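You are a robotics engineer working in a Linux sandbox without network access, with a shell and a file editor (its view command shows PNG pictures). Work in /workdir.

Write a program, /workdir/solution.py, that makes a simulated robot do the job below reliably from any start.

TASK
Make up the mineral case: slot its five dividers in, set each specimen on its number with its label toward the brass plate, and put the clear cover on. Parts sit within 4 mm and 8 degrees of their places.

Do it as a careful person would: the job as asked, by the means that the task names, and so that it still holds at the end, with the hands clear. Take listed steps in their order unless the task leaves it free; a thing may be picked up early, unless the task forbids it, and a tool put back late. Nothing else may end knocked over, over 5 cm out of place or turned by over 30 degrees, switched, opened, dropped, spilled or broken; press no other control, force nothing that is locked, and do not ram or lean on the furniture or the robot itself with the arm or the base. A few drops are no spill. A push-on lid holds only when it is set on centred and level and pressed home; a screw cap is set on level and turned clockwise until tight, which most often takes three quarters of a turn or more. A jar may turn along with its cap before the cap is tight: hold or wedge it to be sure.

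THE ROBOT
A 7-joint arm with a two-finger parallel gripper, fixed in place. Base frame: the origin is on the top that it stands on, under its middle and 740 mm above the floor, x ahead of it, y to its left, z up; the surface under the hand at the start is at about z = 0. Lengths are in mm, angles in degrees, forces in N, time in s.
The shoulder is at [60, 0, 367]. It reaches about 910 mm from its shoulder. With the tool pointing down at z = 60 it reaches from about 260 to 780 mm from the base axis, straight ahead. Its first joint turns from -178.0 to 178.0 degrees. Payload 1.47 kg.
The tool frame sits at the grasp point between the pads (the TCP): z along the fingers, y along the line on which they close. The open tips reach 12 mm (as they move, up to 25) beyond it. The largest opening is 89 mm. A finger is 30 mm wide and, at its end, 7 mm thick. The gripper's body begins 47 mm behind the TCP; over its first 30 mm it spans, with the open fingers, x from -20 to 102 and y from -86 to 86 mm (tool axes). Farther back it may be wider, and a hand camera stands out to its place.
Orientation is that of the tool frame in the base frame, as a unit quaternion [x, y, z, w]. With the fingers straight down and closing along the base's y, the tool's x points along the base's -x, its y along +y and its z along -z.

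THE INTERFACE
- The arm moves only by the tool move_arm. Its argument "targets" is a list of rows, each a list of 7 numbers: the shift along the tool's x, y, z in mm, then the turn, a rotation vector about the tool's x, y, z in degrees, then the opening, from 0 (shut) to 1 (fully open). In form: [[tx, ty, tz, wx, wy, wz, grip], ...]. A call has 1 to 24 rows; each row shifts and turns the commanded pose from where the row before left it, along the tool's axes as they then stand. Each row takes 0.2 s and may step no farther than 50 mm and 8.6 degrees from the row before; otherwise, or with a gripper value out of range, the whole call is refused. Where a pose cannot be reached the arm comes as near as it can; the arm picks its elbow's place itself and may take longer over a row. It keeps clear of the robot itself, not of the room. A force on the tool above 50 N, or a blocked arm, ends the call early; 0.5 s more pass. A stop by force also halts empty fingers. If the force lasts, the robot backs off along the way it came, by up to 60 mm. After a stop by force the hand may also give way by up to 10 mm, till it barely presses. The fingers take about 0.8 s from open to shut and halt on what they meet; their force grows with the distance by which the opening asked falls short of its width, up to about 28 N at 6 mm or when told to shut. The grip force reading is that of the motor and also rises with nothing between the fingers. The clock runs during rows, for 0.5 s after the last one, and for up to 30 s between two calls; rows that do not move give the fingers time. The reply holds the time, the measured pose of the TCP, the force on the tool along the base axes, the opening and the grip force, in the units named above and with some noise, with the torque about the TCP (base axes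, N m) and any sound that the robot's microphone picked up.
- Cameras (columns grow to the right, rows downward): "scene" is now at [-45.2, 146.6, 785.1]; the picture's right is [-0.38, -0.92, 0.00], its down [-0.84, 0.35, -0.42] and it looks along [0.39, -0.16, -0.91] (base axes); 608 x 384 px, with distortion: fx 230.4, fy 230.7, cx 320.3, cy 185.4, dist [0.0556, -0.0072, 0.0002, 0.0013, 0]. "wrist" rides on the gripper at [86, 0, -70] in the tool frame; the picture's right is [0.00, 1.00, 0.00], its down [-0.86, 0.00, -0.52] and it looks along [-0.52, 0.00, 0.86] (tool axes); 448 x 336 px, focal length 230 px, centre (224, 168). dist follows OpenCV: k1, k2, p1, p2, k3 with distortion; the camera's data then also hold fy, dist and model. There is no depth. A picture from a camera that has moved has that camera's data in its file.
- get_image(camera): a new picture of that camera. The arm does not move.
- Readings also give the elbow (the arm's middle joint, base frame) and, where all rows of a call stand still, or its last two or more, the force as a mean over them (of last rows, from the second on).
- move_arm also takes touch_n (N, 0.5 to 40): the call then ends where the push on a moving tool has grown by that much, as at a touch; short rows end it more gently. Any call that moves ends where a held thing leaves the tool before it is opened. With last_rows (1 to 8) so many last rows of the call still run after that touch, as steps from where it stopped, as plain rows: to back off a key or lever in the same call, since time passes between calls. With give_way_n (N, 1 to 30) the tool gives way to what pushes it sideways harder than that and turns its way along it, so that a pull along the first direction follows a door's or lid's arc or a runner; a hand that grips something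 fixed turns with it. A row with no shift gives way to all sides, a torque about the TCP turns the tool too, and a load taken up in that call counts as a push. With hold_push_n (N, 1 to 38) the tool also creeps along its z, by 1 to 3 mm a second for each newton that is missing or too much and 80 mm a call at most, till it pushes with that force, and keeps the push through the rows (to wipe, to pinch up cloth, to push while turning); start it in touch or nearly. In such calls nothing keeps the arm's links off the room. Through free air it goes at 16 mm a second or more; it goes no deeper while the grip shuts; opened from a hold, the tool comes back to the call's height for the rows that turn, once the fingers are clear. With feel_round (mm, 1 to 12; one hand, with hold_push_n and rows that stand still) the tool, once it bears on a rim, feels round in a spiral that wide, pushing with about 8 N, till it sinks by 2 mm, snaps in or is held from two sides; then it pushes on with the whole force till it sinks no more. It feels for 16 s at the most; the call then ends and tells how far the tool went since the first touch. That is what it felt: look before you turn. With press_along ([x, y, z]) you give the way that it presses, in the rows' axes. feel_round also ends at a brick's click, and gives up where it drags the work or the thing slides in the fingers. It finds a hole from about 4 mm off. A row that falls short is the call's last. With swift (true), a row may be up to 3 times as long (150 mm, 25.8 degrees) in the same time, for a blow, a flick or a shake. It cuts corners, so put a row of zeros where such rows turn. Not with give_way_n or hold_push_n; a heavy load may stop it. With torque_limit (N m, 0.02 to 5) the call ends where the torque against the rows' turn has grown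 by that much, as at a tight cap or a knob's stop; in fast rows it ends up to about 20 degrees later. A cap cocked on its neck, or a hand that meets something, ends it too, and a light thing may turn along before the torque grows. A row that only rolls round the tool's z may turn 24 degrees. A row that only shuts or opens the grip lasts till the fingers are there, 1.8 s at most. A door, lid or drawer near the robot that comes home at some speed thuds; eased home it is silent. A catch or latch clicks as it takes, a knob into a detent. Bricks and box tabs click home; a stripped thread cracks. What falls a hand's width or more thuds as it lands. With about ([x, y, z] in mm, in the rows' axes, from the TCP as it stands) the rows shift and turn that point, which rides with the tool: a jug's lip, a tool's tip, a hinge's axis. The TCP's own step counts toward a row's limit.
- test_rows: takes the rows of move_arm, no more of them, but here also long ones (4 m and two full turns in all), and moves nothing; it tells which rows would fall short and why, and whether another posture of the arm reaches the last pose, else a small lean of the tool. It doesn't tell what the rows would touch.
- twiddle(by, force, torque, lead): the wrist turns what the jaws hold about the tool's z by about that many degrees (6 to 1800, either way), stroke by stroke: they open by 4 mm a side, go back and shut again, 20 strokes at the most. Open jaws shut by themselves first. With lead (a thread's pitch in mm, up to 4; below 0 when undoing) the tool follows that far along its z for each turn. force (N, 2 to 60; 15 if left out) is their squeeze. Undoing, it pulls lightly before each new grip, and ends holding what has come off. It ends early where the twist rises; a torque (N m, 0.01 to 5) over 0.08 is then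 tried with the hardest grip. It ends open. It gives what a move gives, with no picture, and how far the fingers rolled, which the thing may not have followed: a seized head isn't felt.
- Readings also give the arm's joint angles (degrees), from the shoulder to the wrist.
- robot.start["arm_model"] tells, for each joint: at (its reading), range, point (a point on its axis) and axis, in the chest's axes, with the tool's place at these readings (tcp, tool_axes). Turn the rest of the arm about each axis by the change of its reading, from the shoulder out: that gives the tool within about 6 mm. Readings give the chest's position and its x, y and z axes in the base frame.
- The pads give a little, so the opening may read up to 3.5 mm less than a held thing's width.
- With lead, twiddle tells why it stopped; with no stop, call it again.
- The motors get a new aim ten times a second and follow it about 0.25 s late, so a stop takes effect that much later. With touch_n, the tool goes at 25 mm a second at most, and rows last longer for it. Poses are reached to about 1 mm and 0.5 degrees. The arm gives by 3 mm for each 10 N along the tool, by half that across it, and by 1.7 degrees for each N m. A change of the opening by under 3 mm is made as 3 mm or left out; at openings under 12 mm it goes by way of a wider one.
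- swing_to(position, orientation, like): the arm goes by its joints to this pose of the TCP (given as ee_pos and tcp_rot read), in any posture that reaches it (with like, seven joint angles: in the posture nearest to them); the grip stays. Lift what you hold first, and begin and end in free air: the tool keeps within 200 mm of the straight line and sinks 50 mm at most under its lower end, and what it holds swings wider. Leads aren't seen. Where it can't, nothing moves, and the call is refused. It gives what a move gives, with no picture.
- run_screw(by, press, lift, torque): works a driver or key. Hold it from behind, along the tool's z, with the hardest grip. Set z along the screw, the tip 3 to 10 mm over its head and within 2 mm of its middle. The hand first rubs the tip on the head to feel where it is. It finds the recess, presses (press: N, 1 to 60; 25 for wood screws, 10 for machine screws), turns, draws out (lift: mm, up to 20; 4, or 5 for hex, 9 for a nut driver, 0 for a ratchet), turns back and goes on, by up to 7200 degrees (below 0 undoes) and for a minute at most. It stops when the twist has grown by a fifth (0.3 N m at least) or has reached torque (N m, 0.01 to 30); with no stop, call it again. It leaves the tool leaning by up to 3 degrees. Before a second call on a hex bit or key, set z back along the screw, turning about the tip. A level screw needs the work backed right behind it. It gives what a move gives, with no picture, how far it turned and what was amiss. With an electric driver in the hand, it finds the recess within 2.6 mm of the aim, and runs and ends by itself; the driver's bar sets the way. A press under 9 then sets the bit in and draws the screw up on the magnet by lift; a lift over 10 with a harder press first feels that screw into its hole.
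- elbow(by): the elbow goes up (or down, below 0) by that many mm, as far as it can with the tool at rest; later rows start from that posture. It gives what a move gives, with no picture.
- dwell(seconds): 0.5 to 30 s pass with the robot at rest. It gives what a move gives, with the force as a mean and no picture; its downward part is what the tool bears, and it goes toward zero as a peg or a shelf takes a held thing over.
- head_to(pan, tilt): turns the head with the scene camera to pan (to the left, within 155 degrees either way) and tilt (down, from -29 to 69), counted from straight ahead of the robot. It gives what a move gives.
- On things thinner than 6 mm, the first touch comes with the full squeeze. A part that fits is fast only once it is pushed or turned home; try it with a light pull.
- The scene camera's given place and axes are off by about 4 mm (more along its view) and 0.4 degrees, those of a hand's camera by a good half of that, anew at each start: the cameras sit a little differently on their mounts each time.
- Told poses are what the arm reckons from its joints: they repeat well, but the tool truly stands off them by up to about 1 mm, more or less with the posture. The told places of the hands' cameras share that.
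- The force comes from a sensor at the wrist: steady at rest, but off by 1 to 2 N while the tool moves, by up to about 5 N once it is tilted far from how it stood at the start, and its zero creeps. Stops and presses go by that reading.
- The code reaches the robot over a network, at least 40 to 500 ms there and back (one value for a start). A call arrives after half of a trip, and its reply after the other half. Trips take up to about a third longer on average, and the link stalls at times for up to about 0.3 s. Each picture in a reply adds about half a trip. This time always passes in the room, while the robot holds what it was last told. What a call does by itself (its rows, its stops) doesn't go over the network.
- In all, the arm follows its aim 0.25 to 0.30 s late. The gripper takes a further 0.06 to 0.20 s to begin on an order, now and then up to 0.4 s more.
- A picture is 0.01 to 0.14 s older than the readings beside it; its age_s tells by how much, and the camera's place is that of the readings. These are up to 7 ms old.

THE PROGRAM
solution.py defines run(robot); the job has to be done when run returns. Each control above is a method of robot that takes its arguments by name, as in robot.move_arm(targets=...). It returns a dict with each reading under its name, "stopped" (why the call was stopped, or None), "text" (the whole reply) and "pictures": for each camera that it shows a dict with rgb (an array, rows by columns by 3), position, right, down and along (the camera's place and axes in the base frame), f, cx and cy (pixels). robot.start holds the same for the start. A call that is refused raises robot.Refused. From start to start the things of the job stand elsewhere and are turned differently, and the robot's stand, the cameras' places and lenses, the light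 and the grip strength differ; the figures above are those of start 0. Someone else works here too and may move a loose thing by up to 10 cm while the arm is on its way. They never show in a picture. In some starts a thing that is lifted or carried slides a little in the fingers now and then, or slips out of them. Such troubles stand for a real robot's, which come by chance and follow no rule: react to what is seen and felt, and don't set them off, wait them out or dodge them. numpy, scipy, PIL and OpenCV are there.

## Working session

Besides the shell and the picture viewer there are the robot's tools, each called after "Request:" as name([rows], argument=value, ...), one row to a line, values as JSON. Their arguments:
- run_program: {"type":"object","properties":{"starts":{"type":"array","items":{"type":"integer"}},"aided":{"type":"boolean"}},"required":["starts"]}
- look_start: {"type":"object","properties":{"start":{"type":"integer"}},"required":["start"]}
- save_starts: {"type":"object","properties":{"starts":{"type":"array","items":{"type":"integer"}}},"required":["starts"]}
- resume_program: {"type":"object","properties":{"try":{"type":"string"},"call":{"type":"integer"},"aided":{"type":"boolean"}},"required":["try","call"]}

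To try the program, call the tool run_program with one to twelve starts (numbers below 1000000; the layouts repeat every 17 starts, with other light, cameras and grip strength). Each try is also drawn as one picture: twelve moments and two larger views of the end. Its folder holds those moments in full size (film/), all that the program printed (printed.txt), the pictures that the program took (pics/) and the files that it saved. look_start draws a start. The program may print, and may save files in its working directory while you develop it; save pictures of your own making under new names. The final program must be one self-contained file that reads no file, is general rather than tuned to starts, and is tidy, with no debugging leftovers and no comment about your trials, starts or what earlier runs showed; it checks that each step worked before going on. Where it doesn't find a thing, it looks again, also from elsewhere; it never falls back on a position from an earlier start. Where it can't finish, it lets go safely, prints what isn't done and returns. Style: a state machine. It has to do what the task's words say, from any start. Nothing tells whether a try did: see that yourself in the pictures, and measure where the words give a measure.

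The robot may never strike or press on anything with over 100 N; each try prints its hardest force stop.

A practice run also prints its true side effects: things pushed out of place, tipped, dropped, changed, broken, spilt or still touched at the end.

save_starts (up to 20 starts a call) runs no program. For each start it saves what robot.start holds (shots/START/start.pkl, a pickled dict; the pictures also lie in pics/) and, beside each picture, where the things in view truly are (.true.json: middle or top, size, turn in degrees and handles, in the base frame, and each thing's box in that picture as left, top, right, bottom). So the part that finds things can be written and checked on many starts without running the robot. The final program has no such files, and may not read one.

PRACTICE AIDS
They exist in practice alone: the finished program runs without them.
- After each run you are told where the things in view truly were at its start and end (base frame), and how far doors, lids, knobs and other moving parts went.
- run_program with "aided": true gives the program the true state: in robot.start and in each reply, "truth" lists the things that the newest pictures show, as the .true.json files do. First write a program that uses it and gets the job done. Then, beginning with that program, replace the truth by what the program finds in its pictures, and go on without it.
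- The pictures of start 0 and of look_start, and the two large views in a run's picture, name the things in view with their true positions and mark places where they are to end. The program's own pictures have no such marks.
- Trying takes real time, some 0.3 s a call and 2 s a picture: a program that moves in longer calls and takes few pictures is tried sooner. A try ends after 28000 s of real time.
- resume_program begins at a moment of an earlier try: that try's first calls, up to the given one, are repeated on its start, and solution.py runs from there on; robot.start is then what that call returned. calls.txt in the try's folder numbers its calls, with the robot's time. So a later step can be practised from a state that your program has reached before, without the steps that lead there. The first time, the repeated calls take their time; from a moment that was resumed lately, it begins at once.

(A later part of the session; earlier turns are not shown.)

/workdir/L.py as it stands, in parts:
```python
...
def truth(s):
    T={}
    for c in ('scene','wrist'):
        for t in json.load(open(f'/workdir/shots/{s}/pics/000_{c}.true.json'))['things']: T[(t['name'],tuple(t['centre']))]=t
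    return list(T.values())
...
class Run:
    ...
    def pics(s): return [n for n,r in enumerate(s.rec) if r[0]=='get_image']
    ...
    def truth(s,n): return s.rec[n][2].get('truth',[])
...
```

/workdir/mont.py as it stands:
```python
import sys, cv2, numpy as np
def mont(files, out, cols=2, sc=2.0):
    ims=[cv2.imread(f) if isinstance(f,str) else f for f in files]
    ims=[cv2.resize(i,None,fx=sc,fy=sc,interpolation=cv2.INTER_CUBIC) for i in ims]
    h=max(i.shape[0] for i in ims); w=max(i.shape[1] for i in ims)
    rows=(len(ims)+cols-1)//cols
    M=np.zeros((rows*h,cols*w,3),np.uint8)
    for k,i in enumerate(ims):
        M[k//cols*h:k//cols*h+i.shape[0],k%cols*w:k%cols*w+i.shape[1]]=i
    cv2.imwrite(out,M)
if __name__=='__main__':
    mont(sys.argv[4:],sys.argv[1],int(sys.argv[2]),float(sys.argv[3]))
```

```bash
cd /workdir && cat src/c_see.py src/d_fit.py src/f_find.py
```

```text
# ---------------------------------------------------------------- pictures

# What the fingers hide in the hand camera's picture: boxes of x, y (from the pad's face) and z (from the tip).
FINGER_BOXES = (((-16, -1, -14), (16, 8, 1)), ((-16, -1, -50), (16, 15, -11)), ((-18, -9, -75), (18, 24, -45)),
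                ((-12, 0, -85), (12, 55, -55)))


def corners(low, high):
    return np.array([(x, y, z) for x in (low[0], high[0]) for y in (low[1], high[1]) for z in (low[2], high[2])], float)


class Picture:
    """A camera's picture with its pose; gap is the opening of the fingers in a hand camera's picture."""

    def __init__(self, data, mount=np.eye(4), gap=None):
        self.data, self.gap = data, gap
        right, along = unit(np.asarray(data['right'], float)), unit(np.asarray(data['along'], float))
        axes = Rotation.from_matrix(np.stack([right, data['down'], along], 1)).as_matrix()
        self.told = pose(axes, data['position'])
        self.mount = mount
        self.rgb = np.asarray(data['rgb'], np.float32)
        self.log = np.log(self.rgb + 6)
        self.free = np.ones(self.rgb.shape[:2], np.uint8)
        if gap is not None:
            for side in (1, -1):
                for low, high in FINGER_BOXES:
                    box = (corners(low, high) + (0, gap / 2, tip_reach(gap))) * (1, side, 1)
                    outline = self.pixels(apply(inv(CAMERA_IN_TOOL @ mount), box))
                    cv2.fillConvexPoly(self.free, cv2.convexHull(np.int32(np.round(outline))), 0)
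            self.free = cv2.erode(self.free, np.ones((5, 5), np.uint8))

    @property
    def camera(self):
        return self.told @ self.mount

    @property
    def eye(self):
        return self.camera[:3, 3]

    def pixels(self, local):
        """Pixel coordinates of points in the camera's own axes."""
        data = self.data
        depth = np.maximum(local[..., 2], 1.0)
        x, y = local[..., 0] / depth, local[..., 1] / depth
        if 'dist' in data:
            k1, k2, p1, p2, k3 = data['dist']
            r2 = np.minimum(x * x + y * y, 4)
            gain = 1 + r2 * (k1 + r2 * (k2 + r2 * k3))
            x, y = x * gain + 2 * p1 * x * y + p2 * (r2 + 2 * x * x), y * gain + p1 * (r2 + 2 * y * y) + 2 * p2 * x * y
        return np.stack([data['cx'] + data['f'] * x, data['cy'] + data.get('fy', data['f']) * y], -1) - 0.5

    def project(self, points):
        return self.pixels(apply(inv(self.camera), points))

    def sample(self, image, uv, border=cv2.BORDER_REPLICATE, method=cv2.INTER_LINEAR):
        flat = np.clip(uv.reshape(-1, uv.shape[-2], 2), -1e4, 1e4).astype(np.float32)
        out = cv2.remap(image, flat[..., 0], flat[..., 1], method, borderMode=border)
        return out.reshape(uv.shape[:-1] + image.shape[2:])

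    def shows(self, uv):
        return self.sample(self.free, uv, cv2.BORDER_CONSTANT) > 0

    def covers(self, points, room):
        """Which points are in plain view."""
        ahead = (points - self.eye) @ self.camera[:3, 2] > 30
        return ahead & self.shows(self.project(points)) & ~room.hidden(self.eye, points)

    def flatten(self, grid, room=None):
        """The logarithms of the colours at a grid of points, and which of the points are in view."""
        uv = self.project(grid)
        seen = self.shows(uv)
        if room is not None:
            seen &= ~room.hidden(self.eye, grid)
        return self.sample(self.log, uv), seen


def plane_grid(T, width, height, step):
    """Points in a pose's xy plane: columns run along its x, rows along its y."""
    x = (np.arange(int(width / step) | 1) - (int(width / step) | 1) // 2) * step
    y = (np.arange(int(height / step) | 1) - (int(height / step) | 1) // 2) * step
    return apply(T, np.stack(np.meshgrid(x, y, [0.0]), -1)[:, :, 0])


def oblong(x0, y0, x1, y1):
    return [(x0, y0), (x1, y0), (x1, y1), (x0, y1)]


def circle(radius, count=12):
    return radius / np.cos(np.pi / count) * rot(2, np.arange(count) * 360 / count)[:, :2, 0]


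def sides_of(outline, inside_higher=True):
    """The sides of an outline, each with the higher values to its left."""
    sides = list(zip(outline, np.roll(outline, -1, 0)))
    return sides if inside_higher else [side[::-1] for side in sides]


def slopes(channel, seen, blur, strong):
    """The direction in which a channel rises, of length near 1 at clear edges, as an image of x and y."""
    smooth = cv2.GaussianBlur(channel, (0, 0), blur)
    g = np.stack([cv2.Sobel(smooth, cv2.CV_32F, 1, 0), cv2.Sobel(smooth, cv2.CV_32F, 0, 1)], -1) / 8
    inner = cv2.erode(seen.astype(np.uint8), np.ones((5, 5), np.uint8))
    return g / np.sqrt((g ** 2).sum(-1, keepdims=True) + strong ** 2) * inner[..., None], inner


def outline_scores(slope, sides, yaw, step):
    """At every place, how well the channel rises to the left of these sides, turned by yaw (1 at best)."""
    turn = rot(2, yaw)[:2, :2]
    half = int(np.abs(np.reshape(sides, (-1, 2)) @ turn.T).max() / step) + 2
    kernel, count = np.zeros((2 * half + 1, 2 * half + 1, 2), np.float32), 0
    for a, b in np.array(sides, float):
        n = int(np.linalg.norm(b - a) / step) + 1
        points = np.rint((a + (b - a) * (np.arange(n)[:, None] + 0.5) / n) @ turn.T / step).astype(int) + half
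        np.add.at(kernel, (points[:, 1], points[:, 0]), turn @ unit(np.array([a[1] - b[1], b[0] - a[0]])))
        count += n
    return sum(cv2.filter2D(slope[..., k], -1, kernel[..., k] / count, borderType=cv2.BORDER_CONSTANT) for k in (0, 1))


def peaks(slope, sides, yaws, grid, least, spacing):
    """The places on a grid where an outline matches, best first: (score, pose)."""
    step = np.linalg.norm(grid[0, 1] - grid[0, 0])
    heading = np.degrees(np.arctan2(*(grid[0, 1] - grid[0, 0])[1::-1]))
    best, turn = np.full(grid.shape[:2], -1, np.float32), np.zeros(grid.shape[:2])
    for yaw in yaws:
        score = outline_scores(slope, sides, yaw, step)
        turn[score > best] = yaw
        best = np.maximum(best, score)
    tops = np.argwhere((best > least) & (best == ndimage.maximum_filter(best, 2 * int(spacing / step) + 1)))
    found = [(best[tuple(at)], upright(*grid[tuple(at)], heading + turn[tuple(at)])) for at in tops]
    return sorted(found, key=lambda peak: -peak[0])


# ---------------------------------------------------------------- fitting edge models to pictures

BRIGHTER, DARKER, EITHER, UNSEEN = 1, -1, 0, 2     # how a thing or its top face stands out at an edge
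UP = np.array([0.0, 0, 1])


def prism_edges(outline, bottom, top, silhouette, rim, corner=UNSEEN, foot=None):
    """Edges of an upright prism as (start, end, left face, right face, look as an outline, look between faces)."""
    edges, count = [], len(outline)
    points = np.c_[outline, np.zeros(count)]
    for k in range(count):
        a, b, c = points[k], points[(k + 1) % count], points[(k + 2) % count]
        side, following = unit(np.cross(b - a, UP)), unit(np.cross(c - b, UP))
        edges.append((a + top * UP, b + top * UP, UP, side, silhouette, rim))
        edges.append((a + bottom * UP, b + bottom * UP, side, -UP, silhouette if foot is None else foot, UNSEEN))
        edges.append((b + bottom * UP, b + top * UP, side, following, silhouette, corner))
    return edges


def patch_edges(outline, height, look):
    """Edges of a flat, level patch."""
    points = np.c_[outline, np.full(len(outline), height)]
    return [(a, b, UP, UP, UNSEEN, look) for a, b in zip(points, np.roll(points, -1, 0))]


class Shape:
    """A thing's edges, cut into short pieces, and the solid boxes (low, high) that can hide them."""

    def __init__(self, edges, solids=(), piece=7.0, scale=1.0, contrast=0.07):
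        self.contrast, rows = contrast, []
        for number, (a, b, *rest) in enumerate(edges):
            a, b = scale * np.asarray(a, float), scale * np.asarray(b, float)
            count = max(1, round(np.linalg.norm(b - a) / piece))
            rows += [(a + (b - a) * (k + 0.5) / count, (b - a) / count / 2, *rest, number) for k in range(count)]
        self.middle, self.half, self.left, self.right, self.outline, self.inner, self.edge = map(np.array, zip(*rows))
        self.solids = [scale * np.array(solid, float) for solid in solids]


def edge_evidence(shape, T, picture, pivot, spread, hiders):
    """Looks across every visible piece for steps in colour.

    Gives the pieces' numbers, their motion in pixels per unit of the pose, and the steps' places and strengths.
    """
    eye = apply(inv(T), picture.eye)
    sight = unit(eye - shape.middle)
    left, right = (sight * shape.left).sum(1), (sight * shape.right).sum(1)
    look = np.where((left > 0) & (right > 0), shape.inner, shape.outline)
    sign = np.where(left > 0, look, -look)
    middle, half = apply(T, shape.middle), shape.half @ T[:3, :3].T
    visible = (np.maximum(left, right) > 0.03) & (look != UNSEEN)
    visible &= (middle - picture.eye) @ picture.camera[:3, 2] > 30
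    lifted = middle + 0.6 * unit(picture.eye - middle)
    for box in [Box(T, *solid) for solid in shape.solids] + list(hiders):
        visible &= ~box.hides(picture.eye, lifted)
    centre = picture.project(middle)
    along = (picture.project(middle + half) - picture.project(middle - half)) / 2
    visible &= np.linalg.norm(along, axis=1) > 0.7
    visible &= picture.shows(centre[:, None] + along[:, None] * np.array([-0.8, 0.8])[:, None]).all(1)
    index = np.flatnonzero(visible)
    if not len(index):
        return index, np.zeros((0, 6)), np.zeros((0, 5)), np.zeros((0, 5))
    middle, centre, along, sign = middle[index], centre[index], along[index], sign[index]
    across = unit(along[:, ::-1] * (1, -1))
    axes = pivot[:3, :3].T[:, None]
    motion = np.concatenate([axes + 0 * middle, np.radians(1) * np.cross(axes, middle - pivot[:3, 3])])
    J = ((picture.project(middle + 0.1 * motion) - centre) * across).sum(-1).T / 0.1
    reach = np.clip(2.2 * np.linalg.norm(J * spread, axis=1).max(), 0, 36) + 4
    offsets = np.arange(-np.ceil(reach), np.ceil(reach) + 0.1, 0.5)
    uv = (centre[:, None, None] + along[:, None, None] * np.linspace(-0.9, 0.9, 11)[:, None, None]
          + across[:, None, None] * offsets[:, None])
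    profile = picture.sample(picture.rgb, uv, method=cv2.INTER_CUBIC).mean(1)
    slope = ndimage.gaussian_filter1d(profile, 1.2, axis=1, order=1, mode='nearest') * 2
    step = np.where(sign[:, None] == EITHER, np.sqrt((slope ** 2).mean(2)), sign[:, None] * slope.mean(2))
    contrast = step / (ndimage.gaussian_filter1d(profile.mean(2), 3, axis=1, mode='nearest') + 25)
    before, here, after = step[:, :-2], step[:, 1:-1], step[:, 2:]
    peak = (here > before) & (here >= after) & picture.shows(uv[:, 5, 1:-1])
    strength = np.where(peak, np.maximum(contrast[:, 1:-1], 0), 0)
    strength = strength ** 1.5 / (strength ** 1.5 + shape.contrast ** 1.5)
    place = offsets[1:-1] + 0.25 * (before - after) / np.minimum(before - 2 * here + after, -1e-6)
    best = np.argsort(-strength, axis=1)[:, :5]
    return index, J, np.take_along_axis(place, best, 1) * peak.any(), np.take_along_axis(strength, best, 1)


class Fit:
    """The pose at which a shape's edges agree best with pictures, near a guess.

    spread gives the guess's doubt along and about the pivot's axes. quality is the share of the visible
    edges that were found, count the number of visible pieces, doubt what is left of the spread.
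    """

    def __init__(self, shape, guess, pictures, spread, pivot=None, hiders=()):
        pivot = guess if pivot is None else pivot
        spread = np.maximum(np.asarray(spread, float), 1e-3)
        self.T, self.quality, self.count, self.move, self.doubt = guess, 0.0, 0, np.zeros(6), spread
        for starts, window in ((self.scattered, spread), (self.along_axes, spread), (None, np.minimum(spread, 0.6))):
            frame = pivot @ from_vector(self.move)
            found = [edge_evidence(shape, self.T, picture, frame, window, hiders) for picture in pictures]
            self.pieces, self.J, self.place, self.strength = (np.concatenate(part) for part in zip(*found))
            if len(self.J) < 4:
                return
            moves, blur = starts(spread) if starts else (np.zeros((1, 6)), 0.8)
            for width in np.geomspace(blur, 0.55, 6):
                agree = self.agreement(moves, width)
                share = agree / (agree.sum(-1, keepdims=True) + 0.12) / (0.6 * width + 0.1) ** 2
                normal = np.einsum('cp,pi,pj->cij', share.sum(-1), self.J, self.J) + np.diag(spread ** -2)
                pull = (share * self.place).sum(-1) @ self.J - self.move / spread ** 2
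                moves = np.linalg.solve(normal, pull[..., None])[..., 0]
            agree = self.agreement(moves, 0.75).max(-1)
            best = np.argmax(agree.sum(-1) - 0.1 * (((self.move + moves) / spread) ** 2).sum(1))
            self.move = self.move + moves[best]
            self.T = pivot @ from_vector(self.move) @ inv(pivot) @ guess
        self.agree = agree[best]
        self.quality, self.count = self.agree.mean(), len(self.J)
        self.doubt = np.sqrt(np.diag(np.linalg.inv(normal[best])))

    def agreement(self, moves, width):
        return self.strength * np.exp(-0.5 * ((self.place - (moves @ self.J.T)[..., None]) / width) ** 2)

    def most_promising(self, moves, blur):
        offsets = np.arange(-45, 45.1, 0.25)
        table = (self.strength[:, None] * np.exp(-0.5 * ((self.place[:, None] - offsets[:, None]) / blur) ** 2)).max(-1)
        column = np.clip(np.rint((moves @ self.J.T + 45) * 4).astype(int), 0, len(offsets) - 1)
        score = table[np.arange(len(self.J)), column].sum(1)
        return np.vstack([np.zeros(6), moves[np.argsort(-score)[:24]]]), blur

    def scattered(self, spread):
        """Starting moves picked from random ones, and how far off they may still be in pixels."""
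        reach = np.sqrt(((self.J * spread) ** 2).mean(0))
        blur = np.clip((np.prod(np.maximum(reach, 1)) / 40) ** (1 / max((reach > 1).sum(), 1)), 1.0, 3.5)
        return self.most_promising(np.random.default_rng(1).normal(size=(2000, 6)) * spread, blur)

    def along_axes(self, spread):
        """Starting moves along each axis alone, which find the few edges that fix it."""
        reach = np.abs(self.J * spread).max(0)
        moves = [np.eye(6)[k] * (step * spread[k] - self.move[k]) for k in np.flatnonzero(reach > 0.5)
                 for step in np.linspace(-2.5, 2.5, int(min(reach[k], 14) * 3) + 2)]
        return np.array([np.zeros(6)] + moves), 1.0


# ---------------------------------------------------------------- finding things

MAT = (-450, -170, 450, 170)


def find_bench(pictures):
    """The bench's frame from the outline of its mat, which is bluer than the wood around it: (score, pose)."""
    step = 8.0
    grid = plane_grid(upright(300, 0, -4), 1700, 2100, step)
    total, count = 0, 0
    for picture in pictures:
        colour, seen = picture.flatten(grid)
        seen &= ~PLATE.hides(picture.eye, grid)
        slope, inner = slopes(colour[..., 2] - colour[..., 0], seen, 1.0, 0.04)
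        total, count = total + slope, count + inner
    slope = (total / np.maximum(count, 1)[..., None]).astype(np.float32)
    sides = sides_of(oblong(*MAT))
    sides[2:3] = [((450, 170), (210, 170)), ((-210, 170), (-450, 170))]

    def best_at(yaw):
        robot = -grid @ rot(2, yaw)
        allowed = (np.abs(robot[..., 0]) < WALL_SIDE - 80) & (robot[..., 1] < -150) & (robot[..., 1] > BENCH_FRONT - 80)
        score = np.where(allowed, outline_scores(slope, sides, yaw, step), -1)
        at = np.unravel_index(np.argmax(score), score.shape)
        return score[at], yaw, at

    _, yaw, _ = max(map(best_at, np.arange(-180, 180, 2.5)))
    score, yaw, at = max(map(best_at, yaw + np.arange(-2, 2.1, 0.5)))
    return score, upright(*grid[at], yaw)


def leaflet_middle(room, pictures):
    """How far along the bench the leaflet stands, by where its pale paper begins and ends."""
    step, band, width = 4, 7, 100
    grid = plane_grid(room.bench @ upright(0, LEAFLET_FOOT, 0) @ pose(rot(0, LEAFLET_SLOPE)) @ pose(p=(0, 60, 0)), 800, 70, step)
    total, count = 0, 0
    for picture in pictures:
        colour, seen = picture.flatten(grid)
        pale, seen = np.percentile(colour.min(-1), 65, axis=0), seen.mean(0) > 0.7
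        seen = ndimage.minimum_filter1d(seen, 2 * band + 1)
        rise = ndimage.correlate1d(pale, np.r_[-np.ones(band), 0, np.ones(band)] / band, mode='nearest')
        total, count = total + np.clip(rise, -0.8, 0.8) * seen, count + seen
    rise = total / np.maximum(count, 1)
    score = ndimage.maximum_filter1d(rise, 7)[:-width] + ndimage.maximum_filter1d(-rise, 7)[width:]
    return (np.argmax(ndimage.gaussian_filter1d(score, 2)) - len(score) // 2) * step


def fit_room(room, pictures):
    """Sets the bench and the leaflet by their edges in pictures; returns the quality of the bench's fit."""
    mat = Shape(patch_edges(oblong(*MAT), 0, EITHER), (), 25)
    bench = Fit(mat, room.bench, pictures, (12, 12, 0, 0, 0, 1.5), hiders=(PLATE, COLUMN, room.leaflet))
    room.bench, fits = bench.T, []
    foot = room.bench @ upright(leaflet_middle(room, pictures), LEAFLET_FOOT, 0)
    for width in range(380, 421, 8):
        rise = LEAFLET_RATIO * width * rot(0, LEAFLET_SLOPE)[:, 1]
        left, right = np.array([(-width / 2, 0, 0), (width / 2, 0, 0)])
        board = Shape([(a, b, UP, UP, UNSEEN, BRIGHTER) for a, b in
                       ((left + 0.6 * rise, left), (left, right), (right, right + 0.6 * rise))], (), 20, contrast=0.12)
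        for yaw in (-4, 0, 4):
            fit = Fit(board, foot @ upright(0, 0, 0, yaw), pictures, (8, 10, 0, 0, 0, 1.5))
            fits.append((fit.quality, width, fit.T))
    _, width, foot = max(fits, key=lambda fit: fit[0])
    log('leaflet', _, width, (inv(room.bench) @ foot)[:2, 3], yaw_of(inv(room.bench) @ foot), leaflet_middle(room, pictures))
    room.set_leaflet(foot, width + 6)
    return bench.quality


def bench_grid(room, picture, height, step, reach):
    """A level grid over the part of the bench within reach of the spot that a picture looks at."""
    sight = picture.camera[:3, :3] @ (0, -0.1, 1)
    spot = picture.eye + sight * (room.table - picture.eye[2]) / min(sight[2], -0.3)
    u, v, _ = apply(inv(room.bench), spot)
    low = np.maximum((u - reach, v - reach), (-WALL_SIDE - 20, BENCH_FRONT - 20))
    high = np.maximum(np.minimum((u + reach, v + reach), (WALL_SIDE + 20, WALL_BACK + 20)), low + 100)
    return plane_grid(room.bench @ upright(*(low + high) / 2, height), *(high - low), step)


def candidates(kind, room, picture):
    """Rough poses at which a picture may show a part of a kind, best first: (score, pose)."""
    distance = picture.eye[2] - room.table
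    height = {'case': FLOOR, 'specimen': BASE_HEIGHT, 'cover': KNOB_TOP}.get(kind, DIVIDER_HEIGHT)
    step = np.clip(distance / 300, 1.0, 1.5) * (2 if kind == 'case' else 1)
    grid = bench_grid(room, picture, height, step, distance + 30)
    colour, seen = picture.flatten(grid, room)
    seen &= room.on_bench(grid, -15)
    light = colour.mean(2)
    if kind == 'case':
        sides = sides_of(oblong(*PLINTH), False) + sides_of(oblong(*WELL))
        found = peaks(slopes(light, seen, 1.3, 0.03)[0], sides, range(0, 360, 3), grid, 0.15, 60)
    elif kind == 'specimen':
        h = BASE_HALF
        sides = sides_of(oblong(*LABEL)) + [((h, -8), (h, h))[::-1], ((h, h), (-h, h))[::-1], ((-h, h), (-h, -8))[::-1]]
        sides += [((19, -10), (-19, -10))]
        found = peaks(slopes(light, seen, 1.0, 0.1)[0], sides, range(0, 360, 10), grid, 0.25, 14)
    elif kind == 'cover':
        yellow = (colour[..., 0] + colour[..., 1]) / 2 - colour[..., 2]
        found = peaks(slopes(yellow, seen, 1.0, 0.08)[0], sides_of(circle(KNOB_RADIUS)), [0], grid, 0.4, 14)
    else:
        half, t = HALF_LENGTH[kind], 2.0
        sides = sides_of(oblong(-half, -t, half, t))
        for end in (-half - 18, half + 3):
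            sides += sides_of(oblong(end, -t, end + 15, t), False)[::2]
        warm = light + 0.5 * (colour[..., 0] - colour[..., 2])
        found = peaks(slopes(warm, seen, 0.8, 0.05)[0], sides, np.arange(0, 180, 140 / half), grid, 0.25, 8)
    return [(score, raised(T, -height)) for score, T in found]


def digit_spots(picture, case):
    """Where the centres of the digits on the case's floor lie in a picture: {index: pixel}."""
    step = 0.4
    grid = plane_grid(raised(case, FLOOR), 260, 116, step)
    uv = picture.project(grid)
    light = picture.sample(picture.rgb.mean(2), uv)
    paper = cv2.morphologyEx(cv2.GaussianBlur(light, (0, 0), 2), cv2.MORPH_CLOSE,
                             cv2.getStructuringElement(cv2.MORPH_ELLIPSE, (35, 35)))
    ink = 1 - light / (paper + 1)
    unseen = ~picture.shows(uv) | PLATE.hides(picture.eye, grid)
    _, labels, stats, centres = cv2.connectedComponentsWithStats(((ink > 0.3) | unseen).astype(np.uint8))
    places, area = (centres - (np.array(ink.shape[::-1]) - 1) / 2) * step, stats[:, 4] * step ** 2
    digit_like = (area > 40) & (area < 420) & (stats[:, 2:4].max(1) * step < 36)
    spots = {}
    for index, place in enumerate(DIGITS):
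        blobs = np.flatnonzero(digit_like & (np.abs(places - place).max(1) < 15))
        if 1 <= len(blobs) <= (2 if index == 9 else 1) and area[blobs].sum() > 110:
            mask = cv2.dilate(np.isin(labels, blobs).astype(np.uint8), np.ones((7, 7))) > 0
            weight = np.clip((ink / np.percentile(ink[mask], 85) - 0.15) / 0.85, 0, 1) * mask
            centre = (grid * weight[..., None]).sum((0, 1)) / weight.sum()
            if not unseen[mask].any() and np.linalg.norm(apply(inv(case), centre)[:2] - place) < 9:
                spots[index] = picture.project(centre)
    return spots


def digit_outlines(pictures, case, scale):
    """The outlines of the digits on the case's floor, with the ink to their left."""
    step = 0.25
    grid = plane_grid(raised(case, FLOOR), 224 * scale, 80 * scale, step * scale)
    inks = []
    for picture in pictures:
        uv = picture.project(grid)
        light = picture.sample(picture.rgb.mean(2), uv, method=cv2.INTER_CUBIC)
        paper = cv2.morphologyEx(cv2.GaussianBlur(light, (0, 0), 3), cv2.MORPH_CLOSE, np.ones((45, 45)))
        inks.append(np.ma.array(1 - light / (paper + 1), mask=~picture.shows(uv) | PLATE.hides(picture.eye, grid)))
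    ink = np.ma.median(np.ma.stack(inks), axis=0).filled(0)
    contours, _ = cv2.findContours(np.uint8(ink > 0.47 * np.percentile(ink, 97)), cv2.RETR_LIST, cv2.CHAIN_APPROX_NONE)
    return [(cv2.approxPolyDP(contour, 1.4, True)[::-1, 0] - (np.array(ink.shape[::-1]) - 1) / 2) * step
            for contour in contours if 20 < cv2.contourArea(contour) * step ** 2 < 700]


def calibrate(pictures, case, table=None):
    """The camera's true seat on the hand, the case's pose and its scale from the digits in several pictures.

    table is the table's height if that has been felt. Gives (mount, case, scale, typical miss in pixels).
    """
    views = [(picture, digit_spots(picture, case)) for picture in pictures]
    views = [(picture, list(spots), np.array(list(spots.values()))) for picture, spots in views if len(spots) >= 5]
    if len(views) < 2:
        return None
    digits = np.c_[DIGITS, np.full(10, FLOOR)]
    doubt = np.r_[2.5, 2.5, 4, 0.25, 0.25, 0.25, 20, 20, 8, 5, 0.03, np.tile([0.3] * 3 + [0.03] * 3, len(views))]

    def misses(x):
        points = apply(case @ upright(*x[6:10]), digits * (1 + x[10]))
        return np.concatenate([picture.pixels(apply(inv(picture.told @ from_vector(x[:6]) @ from_vector(own)),
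                                                    points[index])) - spots
                               for (picture, index, spots), own in zip(views, x[11:].reshape(-1, 6))]).ravel()

    def residuals(x):
        felt = 0 if table is None else (case[2, 3] + x[8] - table) / 0.3
        return np.r_[misses(x) / 0.08, x / doubt, felt]

    x = least_squares(residuals, np.zeros(len(doubt)), loss='soft_l1', x_scale=doubt).x
    return from_vector(x[:6]), case @ upright(*x[6:10]), 1 + x[10], np.median(np.abs(misses(x)))


def likeness(picture, T, scale):
    """How like each mineral the specimen at a pose looks, by its label's text and its crystal's colour."""
    grid = plane_grid(T @ pose(p=(0, LABEL_Y * scale, BASE_HEIGHT * scale)), 37.6 * scale, 7.2 * scale, 0.25 * scale)
    uv = picture.project(grid)
    crystal = Box(T, *slab((-11, -4, 11, 14), BASE_HEIGHT, 34))
    seen = picture.shows(uv) & ~crystal.hides(picture.eye, grid) & ~PLATE.hides(picture.eye, grid)
    if seen.mean() < 0.6:
        return np.zeros(len(MINERALS))
    label = picture.sample(picture.rgb, uv)
    light = cv2.GaussianBlur(label.mean(2), (0, 0), 1.5)
    lit = cv2.GaussianBlur(cv2.morphologyEx(light, cv2.MORPH_CLOSE, np.ones((29, 17))), (0, 0), 4)
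    ink, weight = (cv2.resize(np.float32(image), (38, 3), interpolation=cv2.INTER_AREA) for image in (-light / (lit + 4), seen))
    prints = np.concatenate([ink[None], np.array([list(text) for _, _, text in MINERALS], float).reshape(-1, 3, 38)])
    weight = (weight > 0.9) + 1e-6
    trend = ndimage.gaussian_filter1d(prints * weight, 5, mode='nearest') / ndimage.gaussian_filter1d(weight, 5, mode='nearest')
    prints = unit(((prints - trend) * weight).reshape(len(prints), -1) + 1e-9)
    body = picture.sample(picture.rgb, picture.project(plane_grid(T @ pose(p=(0, CRYSTAL_Y, 30)), 10, 8, 1)))
    red, green, blue = np.log((np.median(body.reshape(-1, 3), 0) + 4) / (np.percentile(label[seen], 80, axis=0) + 4))
    off = (np.array([red - green, green - blue, (red + green + blue) / 3]) - [tint for _, tint, _ in MINERALS]) / (0.12, 0.12, 0.5)
    return prints[1:] @ prints[0] * seen.mean() ** 0.5 - 0.06 * np.minimum(np.linalg.norm(off, axis=1), 5)


def clear_best(scores):
    """The number (from 0) of the mineral that these likenesses name; None if in doubt."""
    second, best = np.sort(scores)[-2:]
    return int(np.argmax(scores)) if best > 0.42 and best - second > 0.17 else None


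def ends_sharply(pictures, kind, T, scale):
    """Whether a divider's bright top runs its whole length and no farther, as far as that can be seen."""
    half = HALF_LENGTH[kind] * scale
    stretches = [(a, a + 0.4 * half) for a in half * np.array([-0.95, -0.5, 0.1, 0.55])]
    stretches += [(-half - 14, -half - 3), (half + 3, half + 14)]
    for picture in pictures:
        grid = np.array([[[(x, y, DIVIDER_HEIGHT * scale) for x in np.linspace(*stretch, 9)] for y in (-4, 0, 4)]
                         for stretch in stretches])
        colour, seen = picture.flatten(apply(T, grid))
        warm = np.median(colour.mean(-1) + 0.5 * (colour[..., 0] - colour[..., 2]), axis=-1)
        ridge, seen = warm[:, 1] - np.maximum(warm[:, 0], warm[:, 2]), seen.all((1, 2))
        if seen[:4].any():
            typical = np.median(ridge[:4][seen[:4]])
            if (ridge[:4][seen[:4]] < 0.2 * typical).any() or (ridge[4:][seen[4:]] > 0.6 * typical).any():
                return False
    return True
```

```bash
cd /workdir && cat devwrap.py build.py ev.py L.py v3.py; ls
```

```text
import pickle as _pickle, time as _time
_LOG=open('log.txt','w'); np.set_printoptions(precision=1,suppress=True,linewidth=220)
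def log(*a): print('[%d]'%SPY.n,*[('%.2f'%x if isinstance(x,(float,np.floating)) else x) for x in a],file=_LOG,flush=True)
class _Spy:
    def __init__(s,r): s.r=r; s.start=r.start; s.Refused=r.Refused; s.rec=[('start',{},r.start)]; s.n=0; s.truth=[]; s.seen=[]; s.f=open('trace.txt','w')
    def __getattr__(s,name):
        def call(**kw):
            try: o=getattr(s.r,name)(**kw)
            except s.Refused as e:
                print('   REFUSED',name,e,file=s.f,flush=True); raise
            s.n+=1; s.rec.append((name,kw,o))
            if 'truth' in o and name=='get_image': s.truth=o['truth']; s.seen=o['truth']+s.seen[:400]
            if 'ee_pos' in o: print(s.n,name,o['t'],o['ee_pos'],'q',np.round(o['joint angles']).astype(int).tolist(),'F',o['wrist_force'],o['wrist_torque'],'gap',o['finger_gap'],o['grasp_force'],(o['stopped'] or '')[:90],[l for l in o['text'].split('\n') if 'sound' in l or 'hear' in l] or '',file=s.f,flush=True)
            else: print(s.n,name,o['text'][:200],file=s.f,flush=True)
            return o
        return call
_run=run
def run(robot):
    global SPY
    SPY=_Spy(robot)
    try: _resume(SPY) if _RESUME else _run(SPY)
    except Exception:
        import traceback; log(traceback.format_exc()); print('CRASH')
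    finally:
        for k in range(0,len(SPY.rec),150): _pickle.dump(SPY.rec[k:k+150],open('rec%04d.pkl'%k,'wb'))

def err(p,T=None,recent=False):
    T=p.T if T is None else T
    key=MINERALS[p.number][0] if p.kind=='specimen' and p.number is not None else p.kind
    c=[t for t in (SPY.truth if recent else SPY.seen) if key in t['name'] and ('cover' in t['name'])==(key=='cover')]
    if not c: return None
    t=min(c,key=lambda t:np.linalg.norm(t['centre'][:2]-T[:2,3])) if key in('short','specimen') else c[0]
    h=t['size'][2]/2
    return np.r_[apply(T,(0,0,(CRYSTALS[p.number][0]/2 if p.kind=='specimen' and p.number is not None else h)))-t['centre'],wrap(yaw_of(T)-t['yaw'],360 if p.kind=='specimen' else 180),tilt_of(T),t['tilt']]
def log_parts(S):
    for p in S.parts: log(' ',p,p.T[:3,3],round(yaw_of(p.T),1),len(p.pictures),err(p))
def log_state(J):
    S=J.scene
    _pickle.dump(dict(bench=S.room.bench,leaflet=S.room.leaflet.__dict__,case=S.case,digits=S.digits,scale=S.scale,mount=J.arm.mount,q=J.arm.q,grip=J.arm.grip,parts=[(p.kind,p.number,p.T,p.seated) for p in S.parts]),open('state%04d.pkl'%SPY.n,'wb'))

def _resume(robot):
    import base64
    d=_pickle.loads(base64.b64decode(_RESUME))
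    J=Job.__new__(Job); J.arm=arm=Arm(robot); arm.mount=d['mount']; arm.grip=d['grip']
    _fb,_P=find_bench,Picture
    globals()['find_bench']=lambda p:(1,d['bench']); globals()['Picture']=lambda *a,**k:None
    st=robot.start; robot.start=dict(st,pictures=dict(scene=None,wrist=None))
    J.__init__(robot); globals()['find_bench']=_fb; globals()['Picture']=_P
    J.arm.mount=d['mount']; J.arm.grip=d['grip']; S=J.scene; S.room.slack=0; S.room.leaflet.__dict__=d['leaflet']; S.scale=d['scale']; S.shapes=make_shapes(S.scale)
    S.expect_anything(False); S.digits=d['digits']; S.case=d['case']; S.place_case(d['case'])
    for k,n,T,seated in d['parts']:
        p=Part(k,T); p.number=n; p.seated=seated; S.parts.append(p); S.place(p,T)
    J.run(J.choose)

def err_case(T):
    c=[t for t in SPY.truth if t['name']=='mineral case']
    return np.r_[apply(T,(0,-6,9.5))-c[0]['centre'],wrap(yaw_of(T)-c[0]['yaw'])] if c else None
def log_picture(J,tag):
    J.arm.picture(); log('  '+tag,'err',err(J.part,J.arm.T@inv(J.hold) if J.hold is not None else None,True))

def log_end(S):
    out=[]
    for p in S.parts:
        e=err(p,S.seat(p),True)
        if e is None: out.append(str(p)+' unseen')
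        elif p.kind=='cover' or np.linalg.norm(e[:3])>2.8 or abs(e[3])>4 or e[5]>2: out.append((str(p),np.round(e,1).tolist()))
    return out
import glob,sys,base64,re
def lib(extra=()):
    return ''.join(open(f).read() for f in sorted(glob.glob('/workdir/src/[a-z]_*.py')))
if __name__=='__main__':
    src=lib(); args=sys.argv[1:]
    if args==['final']:
        src=re.sub(r'(?m)^ *log(_\w+)?\(.*\n','',src)
    else:
        res=[a for a in args if a.endswith('.pkl')]
        src+='\n_RESUME=%r\n'%(base64.b64encode(open(res[0],'rb').read()) if res else None)
        for f in args:
            if f.endswith('.py'): src+='\n\n'+open(f).read()
    compile(src,'solution','exec')
    open('/workdir/solution.py','w').write(src)
import re,sys,glob
pat=re.compile("SETBACK|SLID|NOT IN|NO PLAN|no way|no route|refused|blocked|will not|Traceback|Error|touched|staged|found again|DONE|NOTE")
for f in sorted(glob.glob('/workdir/runs/'+sys.argv[1]+'*/log.txt')):
    out=[];last=None;part=''
    for l in open(f):
        if '] plan' in l: part=re.sub(r'.*plan (specimen \d+ \(|a |the )?(\w+).*\n',r'\2',l)
        m=pat.search(l)
        if not m: continue
        k=m[0]; n=l.split(']')[0][1:]
        if k==last and k in('blocked','refused','no route'): out[-1]+='+'; continue
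        last=k; rest=re.sub(' +',' ',l[m.end():].strip())
        if k=='SETBACK': rest='SLIP' if 'left the' in rest else rest[:45]; out.append(f'{n} {part} {rest}')
        elif k=='found again': out.append('found '+rest[:5])
        elif k in('DONE','NO PLAN','Error','NOTE'): out.append(f'{n} {k} {rest[:160]}')
        else: out.append(f'{n} {part} {k}')
    print('==',f.split('/')[-2],'; '.join(out))
import build, pickle, json, glob, sys, time
exec(compile(build.lib(),'lib','exec'))
from mont import mont
np.set_printoptions(precision=2,suppress=True,linewidth=200)
def show(colour): return np.clip(np.exp(colour)-6,0,255).astype(np.uint8)[::-1,:,::-1].copy()
def truth(s):
    T={}
    for c in ('scene','wrist'):
        for t in json.load(open(f'/workdir/shots/{s}/pics/000_{c}.true.json'))['things']: T[(t['name'],tuple(t['centre']))]=t
    return list(T.values())
def runs(): return sorted(glob.glob('/workdir/runs/*/pics.pkl'))[3:] if 0 else [f for f in sorted(glob.glob('/workdir/runs/*/pics.pkl')) if int(f.split('/')[-2][:3])>=9]
def load(f): return pickle.load(open(f,'rb'))
def name(f): return f.split('start')[1].split('/')[0]
def draw(P,shape,T,fit=None,size=80,px=320,centre=None):
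    c=P.project(apply(T,shape.middle.mean(0) if centre is None else centre)[None])[0]; k=px/size
    A=np.array([[k,0,px/2-k*c[0]],[0,k,px/2-k*c[1]]]); im=cv2.warpAffine(np.uint8(255*(P.rgb[:,:,::-1]/255)**.75),A,(px,px),flags=cv2.INTER_CUBIC)
    idx=fit.pieces if fit is not None and fit.count else edge_evidence(shape,T,P,T,np.zeros(6),())[0]
    ag=dict(zip(fit.pieces,fit.agree)) if fit is not None and fit.count else {}
    for i in idx:
        a,b=P.project(apply(T,[shape.middle[i]-.35*shape.half[i],shape.middle[i]+.35*shape.half[i]]))@A[:,:2].T+A[:,2]
        cv2.line(im,np.int32(a*16),np.int32(b*16),(0,255,0) if ag.get(i,1)>.4 else (0,0,255),1,cv2.LINE_AA,4)
    return im
def text(im,s,row=0): cv2.putText(im,s,(2,12+14*row),0,.45,(0,255,255)); return im
def cal(): return pickle.load(open('/workdir/cal.pkl','rb'))
import re
class Run:
    def __init__(s,d):
        s.d=d=glob.glob('/workdir/runs/'+d+'*')[0]; s.rec=sum((load(f) for f in sorted(glob.glob(d+'/rec*.pkl'))),[]); s.log=open(d+'/log.txt').read()
        s.states={int(f[-8:-4]):load(f) for f in sorted(glob.glob(d+'/state*.pkl'))}
        s.st=s.states[min(s.states)] if s.states else None
        s.mount=s.st['mount'] if s.st else np.eye(4)
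    def state(s,n): return s.states[max([k for k in s.states if k<=n] or [min(s.states)])]
    def reading(s,n):
        while 'ee_pos' not in s.rec[n][2]: n-=1
        return s.rec[n][2]
    def tool(s,n): r=s.reading(n); return pose(Rotation.from_quat(r['tcp_rot']).as_matrix(),r['ee_pos'])
    def pic(s,n): return Picture(s.rec[n][2]['pictures']['wrist'],s.mount,s.reading(n)['finger_gap'])
    def pics(s): return [n for n,r in enumerate(s.rec) if r[0]=='get_image']
    def calls(s,word): return [int(m) for m in re.findall(r'(?m)^\[(\d+)\] +'+word,s.log)]
    def truth(s,n): return s.rec[n][2].get('truth',[])
def log(*a): pass
def world(f):
    d=load(f); S=Scene.__new__(Scene); S.room=room=Room(d['bench']); room.slack=0; room.leaflet.__dict__=d['leaflet']; S.scale=d['scale']; S.parts=[]
    fix=lambda T:upright(*T[:3,3],yaw_of(T))
    S.case=fix(d['case']); S.place_case(S.case)
    for k,n,T,seated in d['parts']:
        p=Part(k,fix(T)); p.number=n; p.seated=seated; S.parts.append(p); S.place(p,p.T)
    return S,d['q']
from L import *
ims=[]; crop='-c' in sys.argv
for a in sys.argv[1:]:
    if a=='-c': continue
    if 'start' in a: R=Run(a); continue
    im=np.uint8(255*(R.pic(int(a)).rgb[:,:,::-1]/255)**.75)
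    if crop: im=cv2.resize(im[120:250,159:289],None,fx=2.5,fy=2.5,interpolation=cv2.INTER_CUBIC)
    ims.append(text(im.copy(),a))
mont(ims,'view/a.png',4 if crop else 3,1)
L.py
Q.pkl
build.py
cal.pkl
collect.py
devwrap.py
ed.py
ev.py
ev.sh
holds.py
kin_check.py
labels.pkl
mont.py
montage.py
off.py
pics
probe.py
probe2.py
probe3.py
runs
shots
solution.py
src
start0
survey_test.py
t1.py
t10.py
t11.py
t12.py
t13.py
t14.py
t15.py
t16.py
t17.py
t18.py
t19.py
t2.py
t20.py
t21.py
t3.py
t4.py
t5.py
t6.py
t7.py
t8.py
t9.py
tab.py
v1.py
v2.py
v3.py
v4.py
view
x.py
```

```bash
cd /workdir && python3 ev.py 025 | cut -c1-400 | head -80; ls runs/025_start112
```

```text
== 025_start104 60  no route+++++; 406 DONE ['the cover unseen']
== 025_start105 149 long blocked; 389 DONE ['the cover unseen']
== 025_start109 71  no route; 244 calcite the fingers shut on nothing [ -72.7 -197. 40.; found True ; 274 calcite staged; 344 feldspar refused+; 405 corundum SLID; 456 DONE ['the cover unseen']
== 025_start110 82  no route+++++; 240 short touched; 240 short the fingers met something [ 296.7 -358.9 26. ; found True ; 283 long blocked; 339 calcite it is gone [-170.4 -186. 58.7]; found True ; 354 calcite it is gone [-171.2 -185. 59.2]; found True ; 369 calcite it is gone [-170.1 -185.7 59.1]; found True ; 384 calcite it is gone [-170.8 -185.7 59.4]; found True ; 399 calcite it is gone [-170
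== 025_start111 134 short blocked+++; 232 calcite the fingers shut on nothing [ 0.9 -177.4 42.4; found True ; 247 calcite the fingers shut on nothing [ 1.7 -178.3 41.4; found True ; 262 calcite the fingers shut on nothing [ 1.9 -178.9 41.6; found True ; 277 calcite the fingers shut on nothing [ 1.9 -178.9 41.1; found True ; 292 calcite the fingers shut on nothing [ 3.4 -182.5 42.2; found True ; 30
== 025_start112 78  no route+++++++
== 025_start114 214 calcite refused; 359 diamond staged; 395 cover SLID; 404 DONE ['the cover unseen']
== 025_start115 150 long SLIP; found True ; 211 gypsum SLIP; found True ; 228 gypsum SLIP; found True ; 346 quartz SLID; 439 DONE ['the cover unseen', ('a long divider', [0.1, -0.3, 0.4, -0.3, 0.0, 4.0])]
== 025_start116 54  no route+++++++++++; 188 gypsum it is gone [573.4 159.3 94. ]; found True ; 393 DONE ['the cover unseen']
== 025_start117 271 feldspar SLIP; found True ; 402 DONE ['the cover unseen']
== 025_start118 109 short SLID; 223 calcite the fingers shut on nothing [ 133.7 -163.2 35; 227 calcite no route; found True ; 234 calcite no route; 234 calcite no way; 235 calcite no route; 235 calcite no way; 236 calcite no route; 236 calcite no way; 256 calcite staged; 316 apatite staged; 459 DONE ['the cover unseen']
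calls.txt
film
film.png
log.txt
pics
printed.txt
rec0000.pkl
rec0150.pkl
solution.py
state0217.pkl
trace.txt
```

```bash
cd /workdir && cat runs/025_start112/log.txt | cut -c1-200 | head -120; python3 -c "
from L import *
R=Run('025_start112')
seen={}
for n in R.pics():
    for t in R.truth(n): seen.setdefault((t['name'],tuple(t['centre'][:2])),(n,t['yaw'],t['tilt']))
for k,v in seen.items(): print(k,v)
"
```

```text
[0] STATE survey_room 
[2] leaflet 0.62 412 [-44.  175.9] 2.69 -48
[7] leaflet 0.55 396 [-47.3 176.3] 2.82 -48
[7] STATE survey_case 
[15] cal [ 1.2 -0.4 -1.1] [337.4  58.4  -6. ] -137.38 0.9874
[15] STATE survey_parts 
[42] rejected specimen [  63.  -148.8   -6. ]
[54] overview 470 [508.4 508.    6. ] ['specimen']
[56] overview 470 [223.4 226.7   6. ] ['specimen']
[58] overview 470 [ 314.2 -562.     6. ] ['specimen']
[61] overview 470 [881.9  57.1   6. ] ['specimen']
[65] overview 470 [-109.6 -254.8    6. ] ['specimen']
[69] overview 470 [ -58.  -139.4    6. ] ['specimen']
[73] overview 470 [-158.8 -101.3    6. ] ['specimen']
[78] overview 470 [142.3 138.3   6. ] ['specimen']
[78] no route [-150.   -46.5   -4.1  149.3   -4.5   67.4    8.3] [ 34.3 -22.2   2.1 136.    3.7  75.9  15. ]
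[78] no route [-150.   -46.5   -4.1  149.3   -4.5   67.4    8.3] [ 53.  -19.   -4.2 133.1   0.2  75.7   9. ]
[78] no route [-150.   -46.5   -4.1  149.3   -4.5   67.4    8.3] [ 60.9 -17.9  -1.1 132.2  -0.4  75.7   0. ]
[78] no route [-150.   -46.5   -4.1  149.3   -4.5   67.4    8.3] [  5.6 -46.8  -4.5 152.3   3.5  81.7  42. ]
[83] overview 330 [505.9 239.    6. ] ['specimen']
[85] overview 330 [ 277.4 -365.5    6. ] ['specimen']
[87] overview 330 [362.2 -36.2   6. ] ['specimen']
[89] overview 330 [835.2 154.2   6. ] ['specimen']
[91] overview 330 [ -54.4 -224.1    6. ] ['specimen']
[98] rejected specimen [  62.9 -149.4   -6. ]
[98] overview 330 [522.  522.8   6. ] ['specimen']
[101] overview 330 [223.4 226.7   6. ] ['specimen']
[103] overview 330 [ 287.1 -591.5    6. ] ['specimen']
[106] overview 330 [727.1 361.8   6. ] ['specimen']
[109] overview 330 [ 127.5 -173.8    6. ] ['specimen']
[117] rejected specimen [  33.9 -139.3   -6. ]
[117] overview 330 [343.8 387.7   6. ] ['specimen']
[121] overview 330 [628.8  17.8   6. ] ['specimen']
[123] overview 330 [ 427.3 -231.6    6. ] ['specimen']
[125] overview 330 [  25.5 -433.     6. ] ['specimen']
[127] overview 330 [-114.5 -141.8    6. ] ['specimen']
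[129] overview 330 [188.9  41.2   6. ] ['specimen']
[133] overview 330 [ 507.1 -440.4    6. ] ['specimen']
[135] overview 330 [137.3 -74.3   6. ] ['specimen']
[137] overview 330 [141.  166.5   6. ] ['specimen']
[139] overview 250 [530.5 325.    6. ] ['specimen']
[141] overview 250 [444.5  24.    6. ] ['specimen']
[143] overview 250 [820.5 167.7   6. ] ['specimen']
[145] overview 250 [ 297. -492.    6.] ['specimen']
[148] overview 250 [ 341.3 -207.     6. ] ['specimen']
[150] overview 250 [244.2  71.9   6. ] ['specimen']
[152] overview 250 [ 101.7 -231.5    6. ] ['specimen']
[154] overview 250 [332.7 316.4   6. ] ['specimen']
[157] overview 250 [626.3  74.3   6. ] ['specimen']
[159] overview 250 [535.5 537.5   6. ] ['specimen']
[161] overview 250 [727.1 361.8   6. ] ['specimen']
[163] overview 250 [-155.1 -186.     6. ] ['specimen']
[167] overview 250 [  39.  -418.3    6. ] ['specimen']
[170] overview 250 [ 477.6 -413.4    6. ] ['specimen']
[172] overview 250 [884.3   0.6   6. ] ['specimen']
[177] overview 250 [368.3 148.1   6. ] ['specimen']
[179] overview 250 [ 289.6 -648.     6. ] ['specimen']
[182] overview 250 [396.6 474.9   6. ] ['specimen']
[187] overview 250 [165.6 -73.    6. ] ['specimen']
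[189] overview 250 [154.6 181.3   6. ] ['specimen']
[191] overview 250 [550.2 198.4   6. ] ['specimen']
[193] overview 250 [ 192.6 -369.1    6. ] ['specimen']
[195] overview 250 [ -43.3 -152.9    6. ] ['specimen']
[201] rejected specimen [  63.5 -149.5   -6. ]
[201] overview 250 [561.2 -55.9   6. ] ['specimen']
[203] overview 250 [665.7 472.4   6. ] ['specimen']
[205] overview 250 [960.5 202.1   6. ] ['specimen']
[207] overview 250 [ 394.1 -119.8    6. ] ['specimen']
[210] overview 250 [ 128.7 -527.6    6. ] ['specimen']
[212] overview 250 [-145.2  -86.5    6. ] ['specimen']
[216] STATE feel_table 
[217] no route [-142.9  -13.   -21.3  161.    -2.5   40.7   18.7] [ 46.6  22.    2.3 137.3  -2.4  20.7   6. ]
[217] no route [-142.9  -13.   -21.3  161.    -2.5   40.7   18.7] [ 24.9  25.7   1.1 130.6  -1.2  23.7  27. ]
[217] no route [-142.9  -13.   -21.3  161.    -2.5   40.7   18.7] [ 47.3  11.8   2.  155.6  -1.8  12.6   6. ]
[217] no route [-142.9  -13.   -21.3  161.    -2.5   40.7   18.7] [ 46.1  33.1   2.7 117.   -3.   29.9   6. ]
[217] STATE choose 
('mineral case', (334.0, 63.0)) (2, -138.0, 0)
('short divider', (550.0, -34.0)) (2, -43.0, 0)
('short divider', (510.0, -77.0)) (2, -43.0, 0)
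('short divider', (470.0, -122.0)) (2, -43.0, 0)
('short divider', (430.0, -165.0)) (2, -43.0, 0)
('long divider', (396.0, -41.0)) (2, -132.0, 0)
('talc specimen', (247.0, -127.0)) (2, 52.0, 0)
('gypsum specimen', (641.0, 266.0)) (2, -129.0, 0)
('calcite specimen', (63.0, -150.0)) (2, -113.0, 0)
('fluorite specimen', (449.0, 301.0)) (2, 37.0, 0)
('apatite specimen', (548.0, 103.0)) (2, 5.0, 0)
('feldspar specimen', (165.0, -47.0)) (2, 133.0, 0)
('quartz specimen', (516.0, 369.0)) (2, 146.0, 0)
('topaz specimen', (620.0, 36.0)) (2, 19.0, 0)
('corundum specimen', (568.0, 192.0)) (2, 136.0, 0)
('diamond specimen', (751.0, 192.0)) (2, -157.0, 0)
('case cover', (269.0, -322.0)) (4, -117.0, 0)
```

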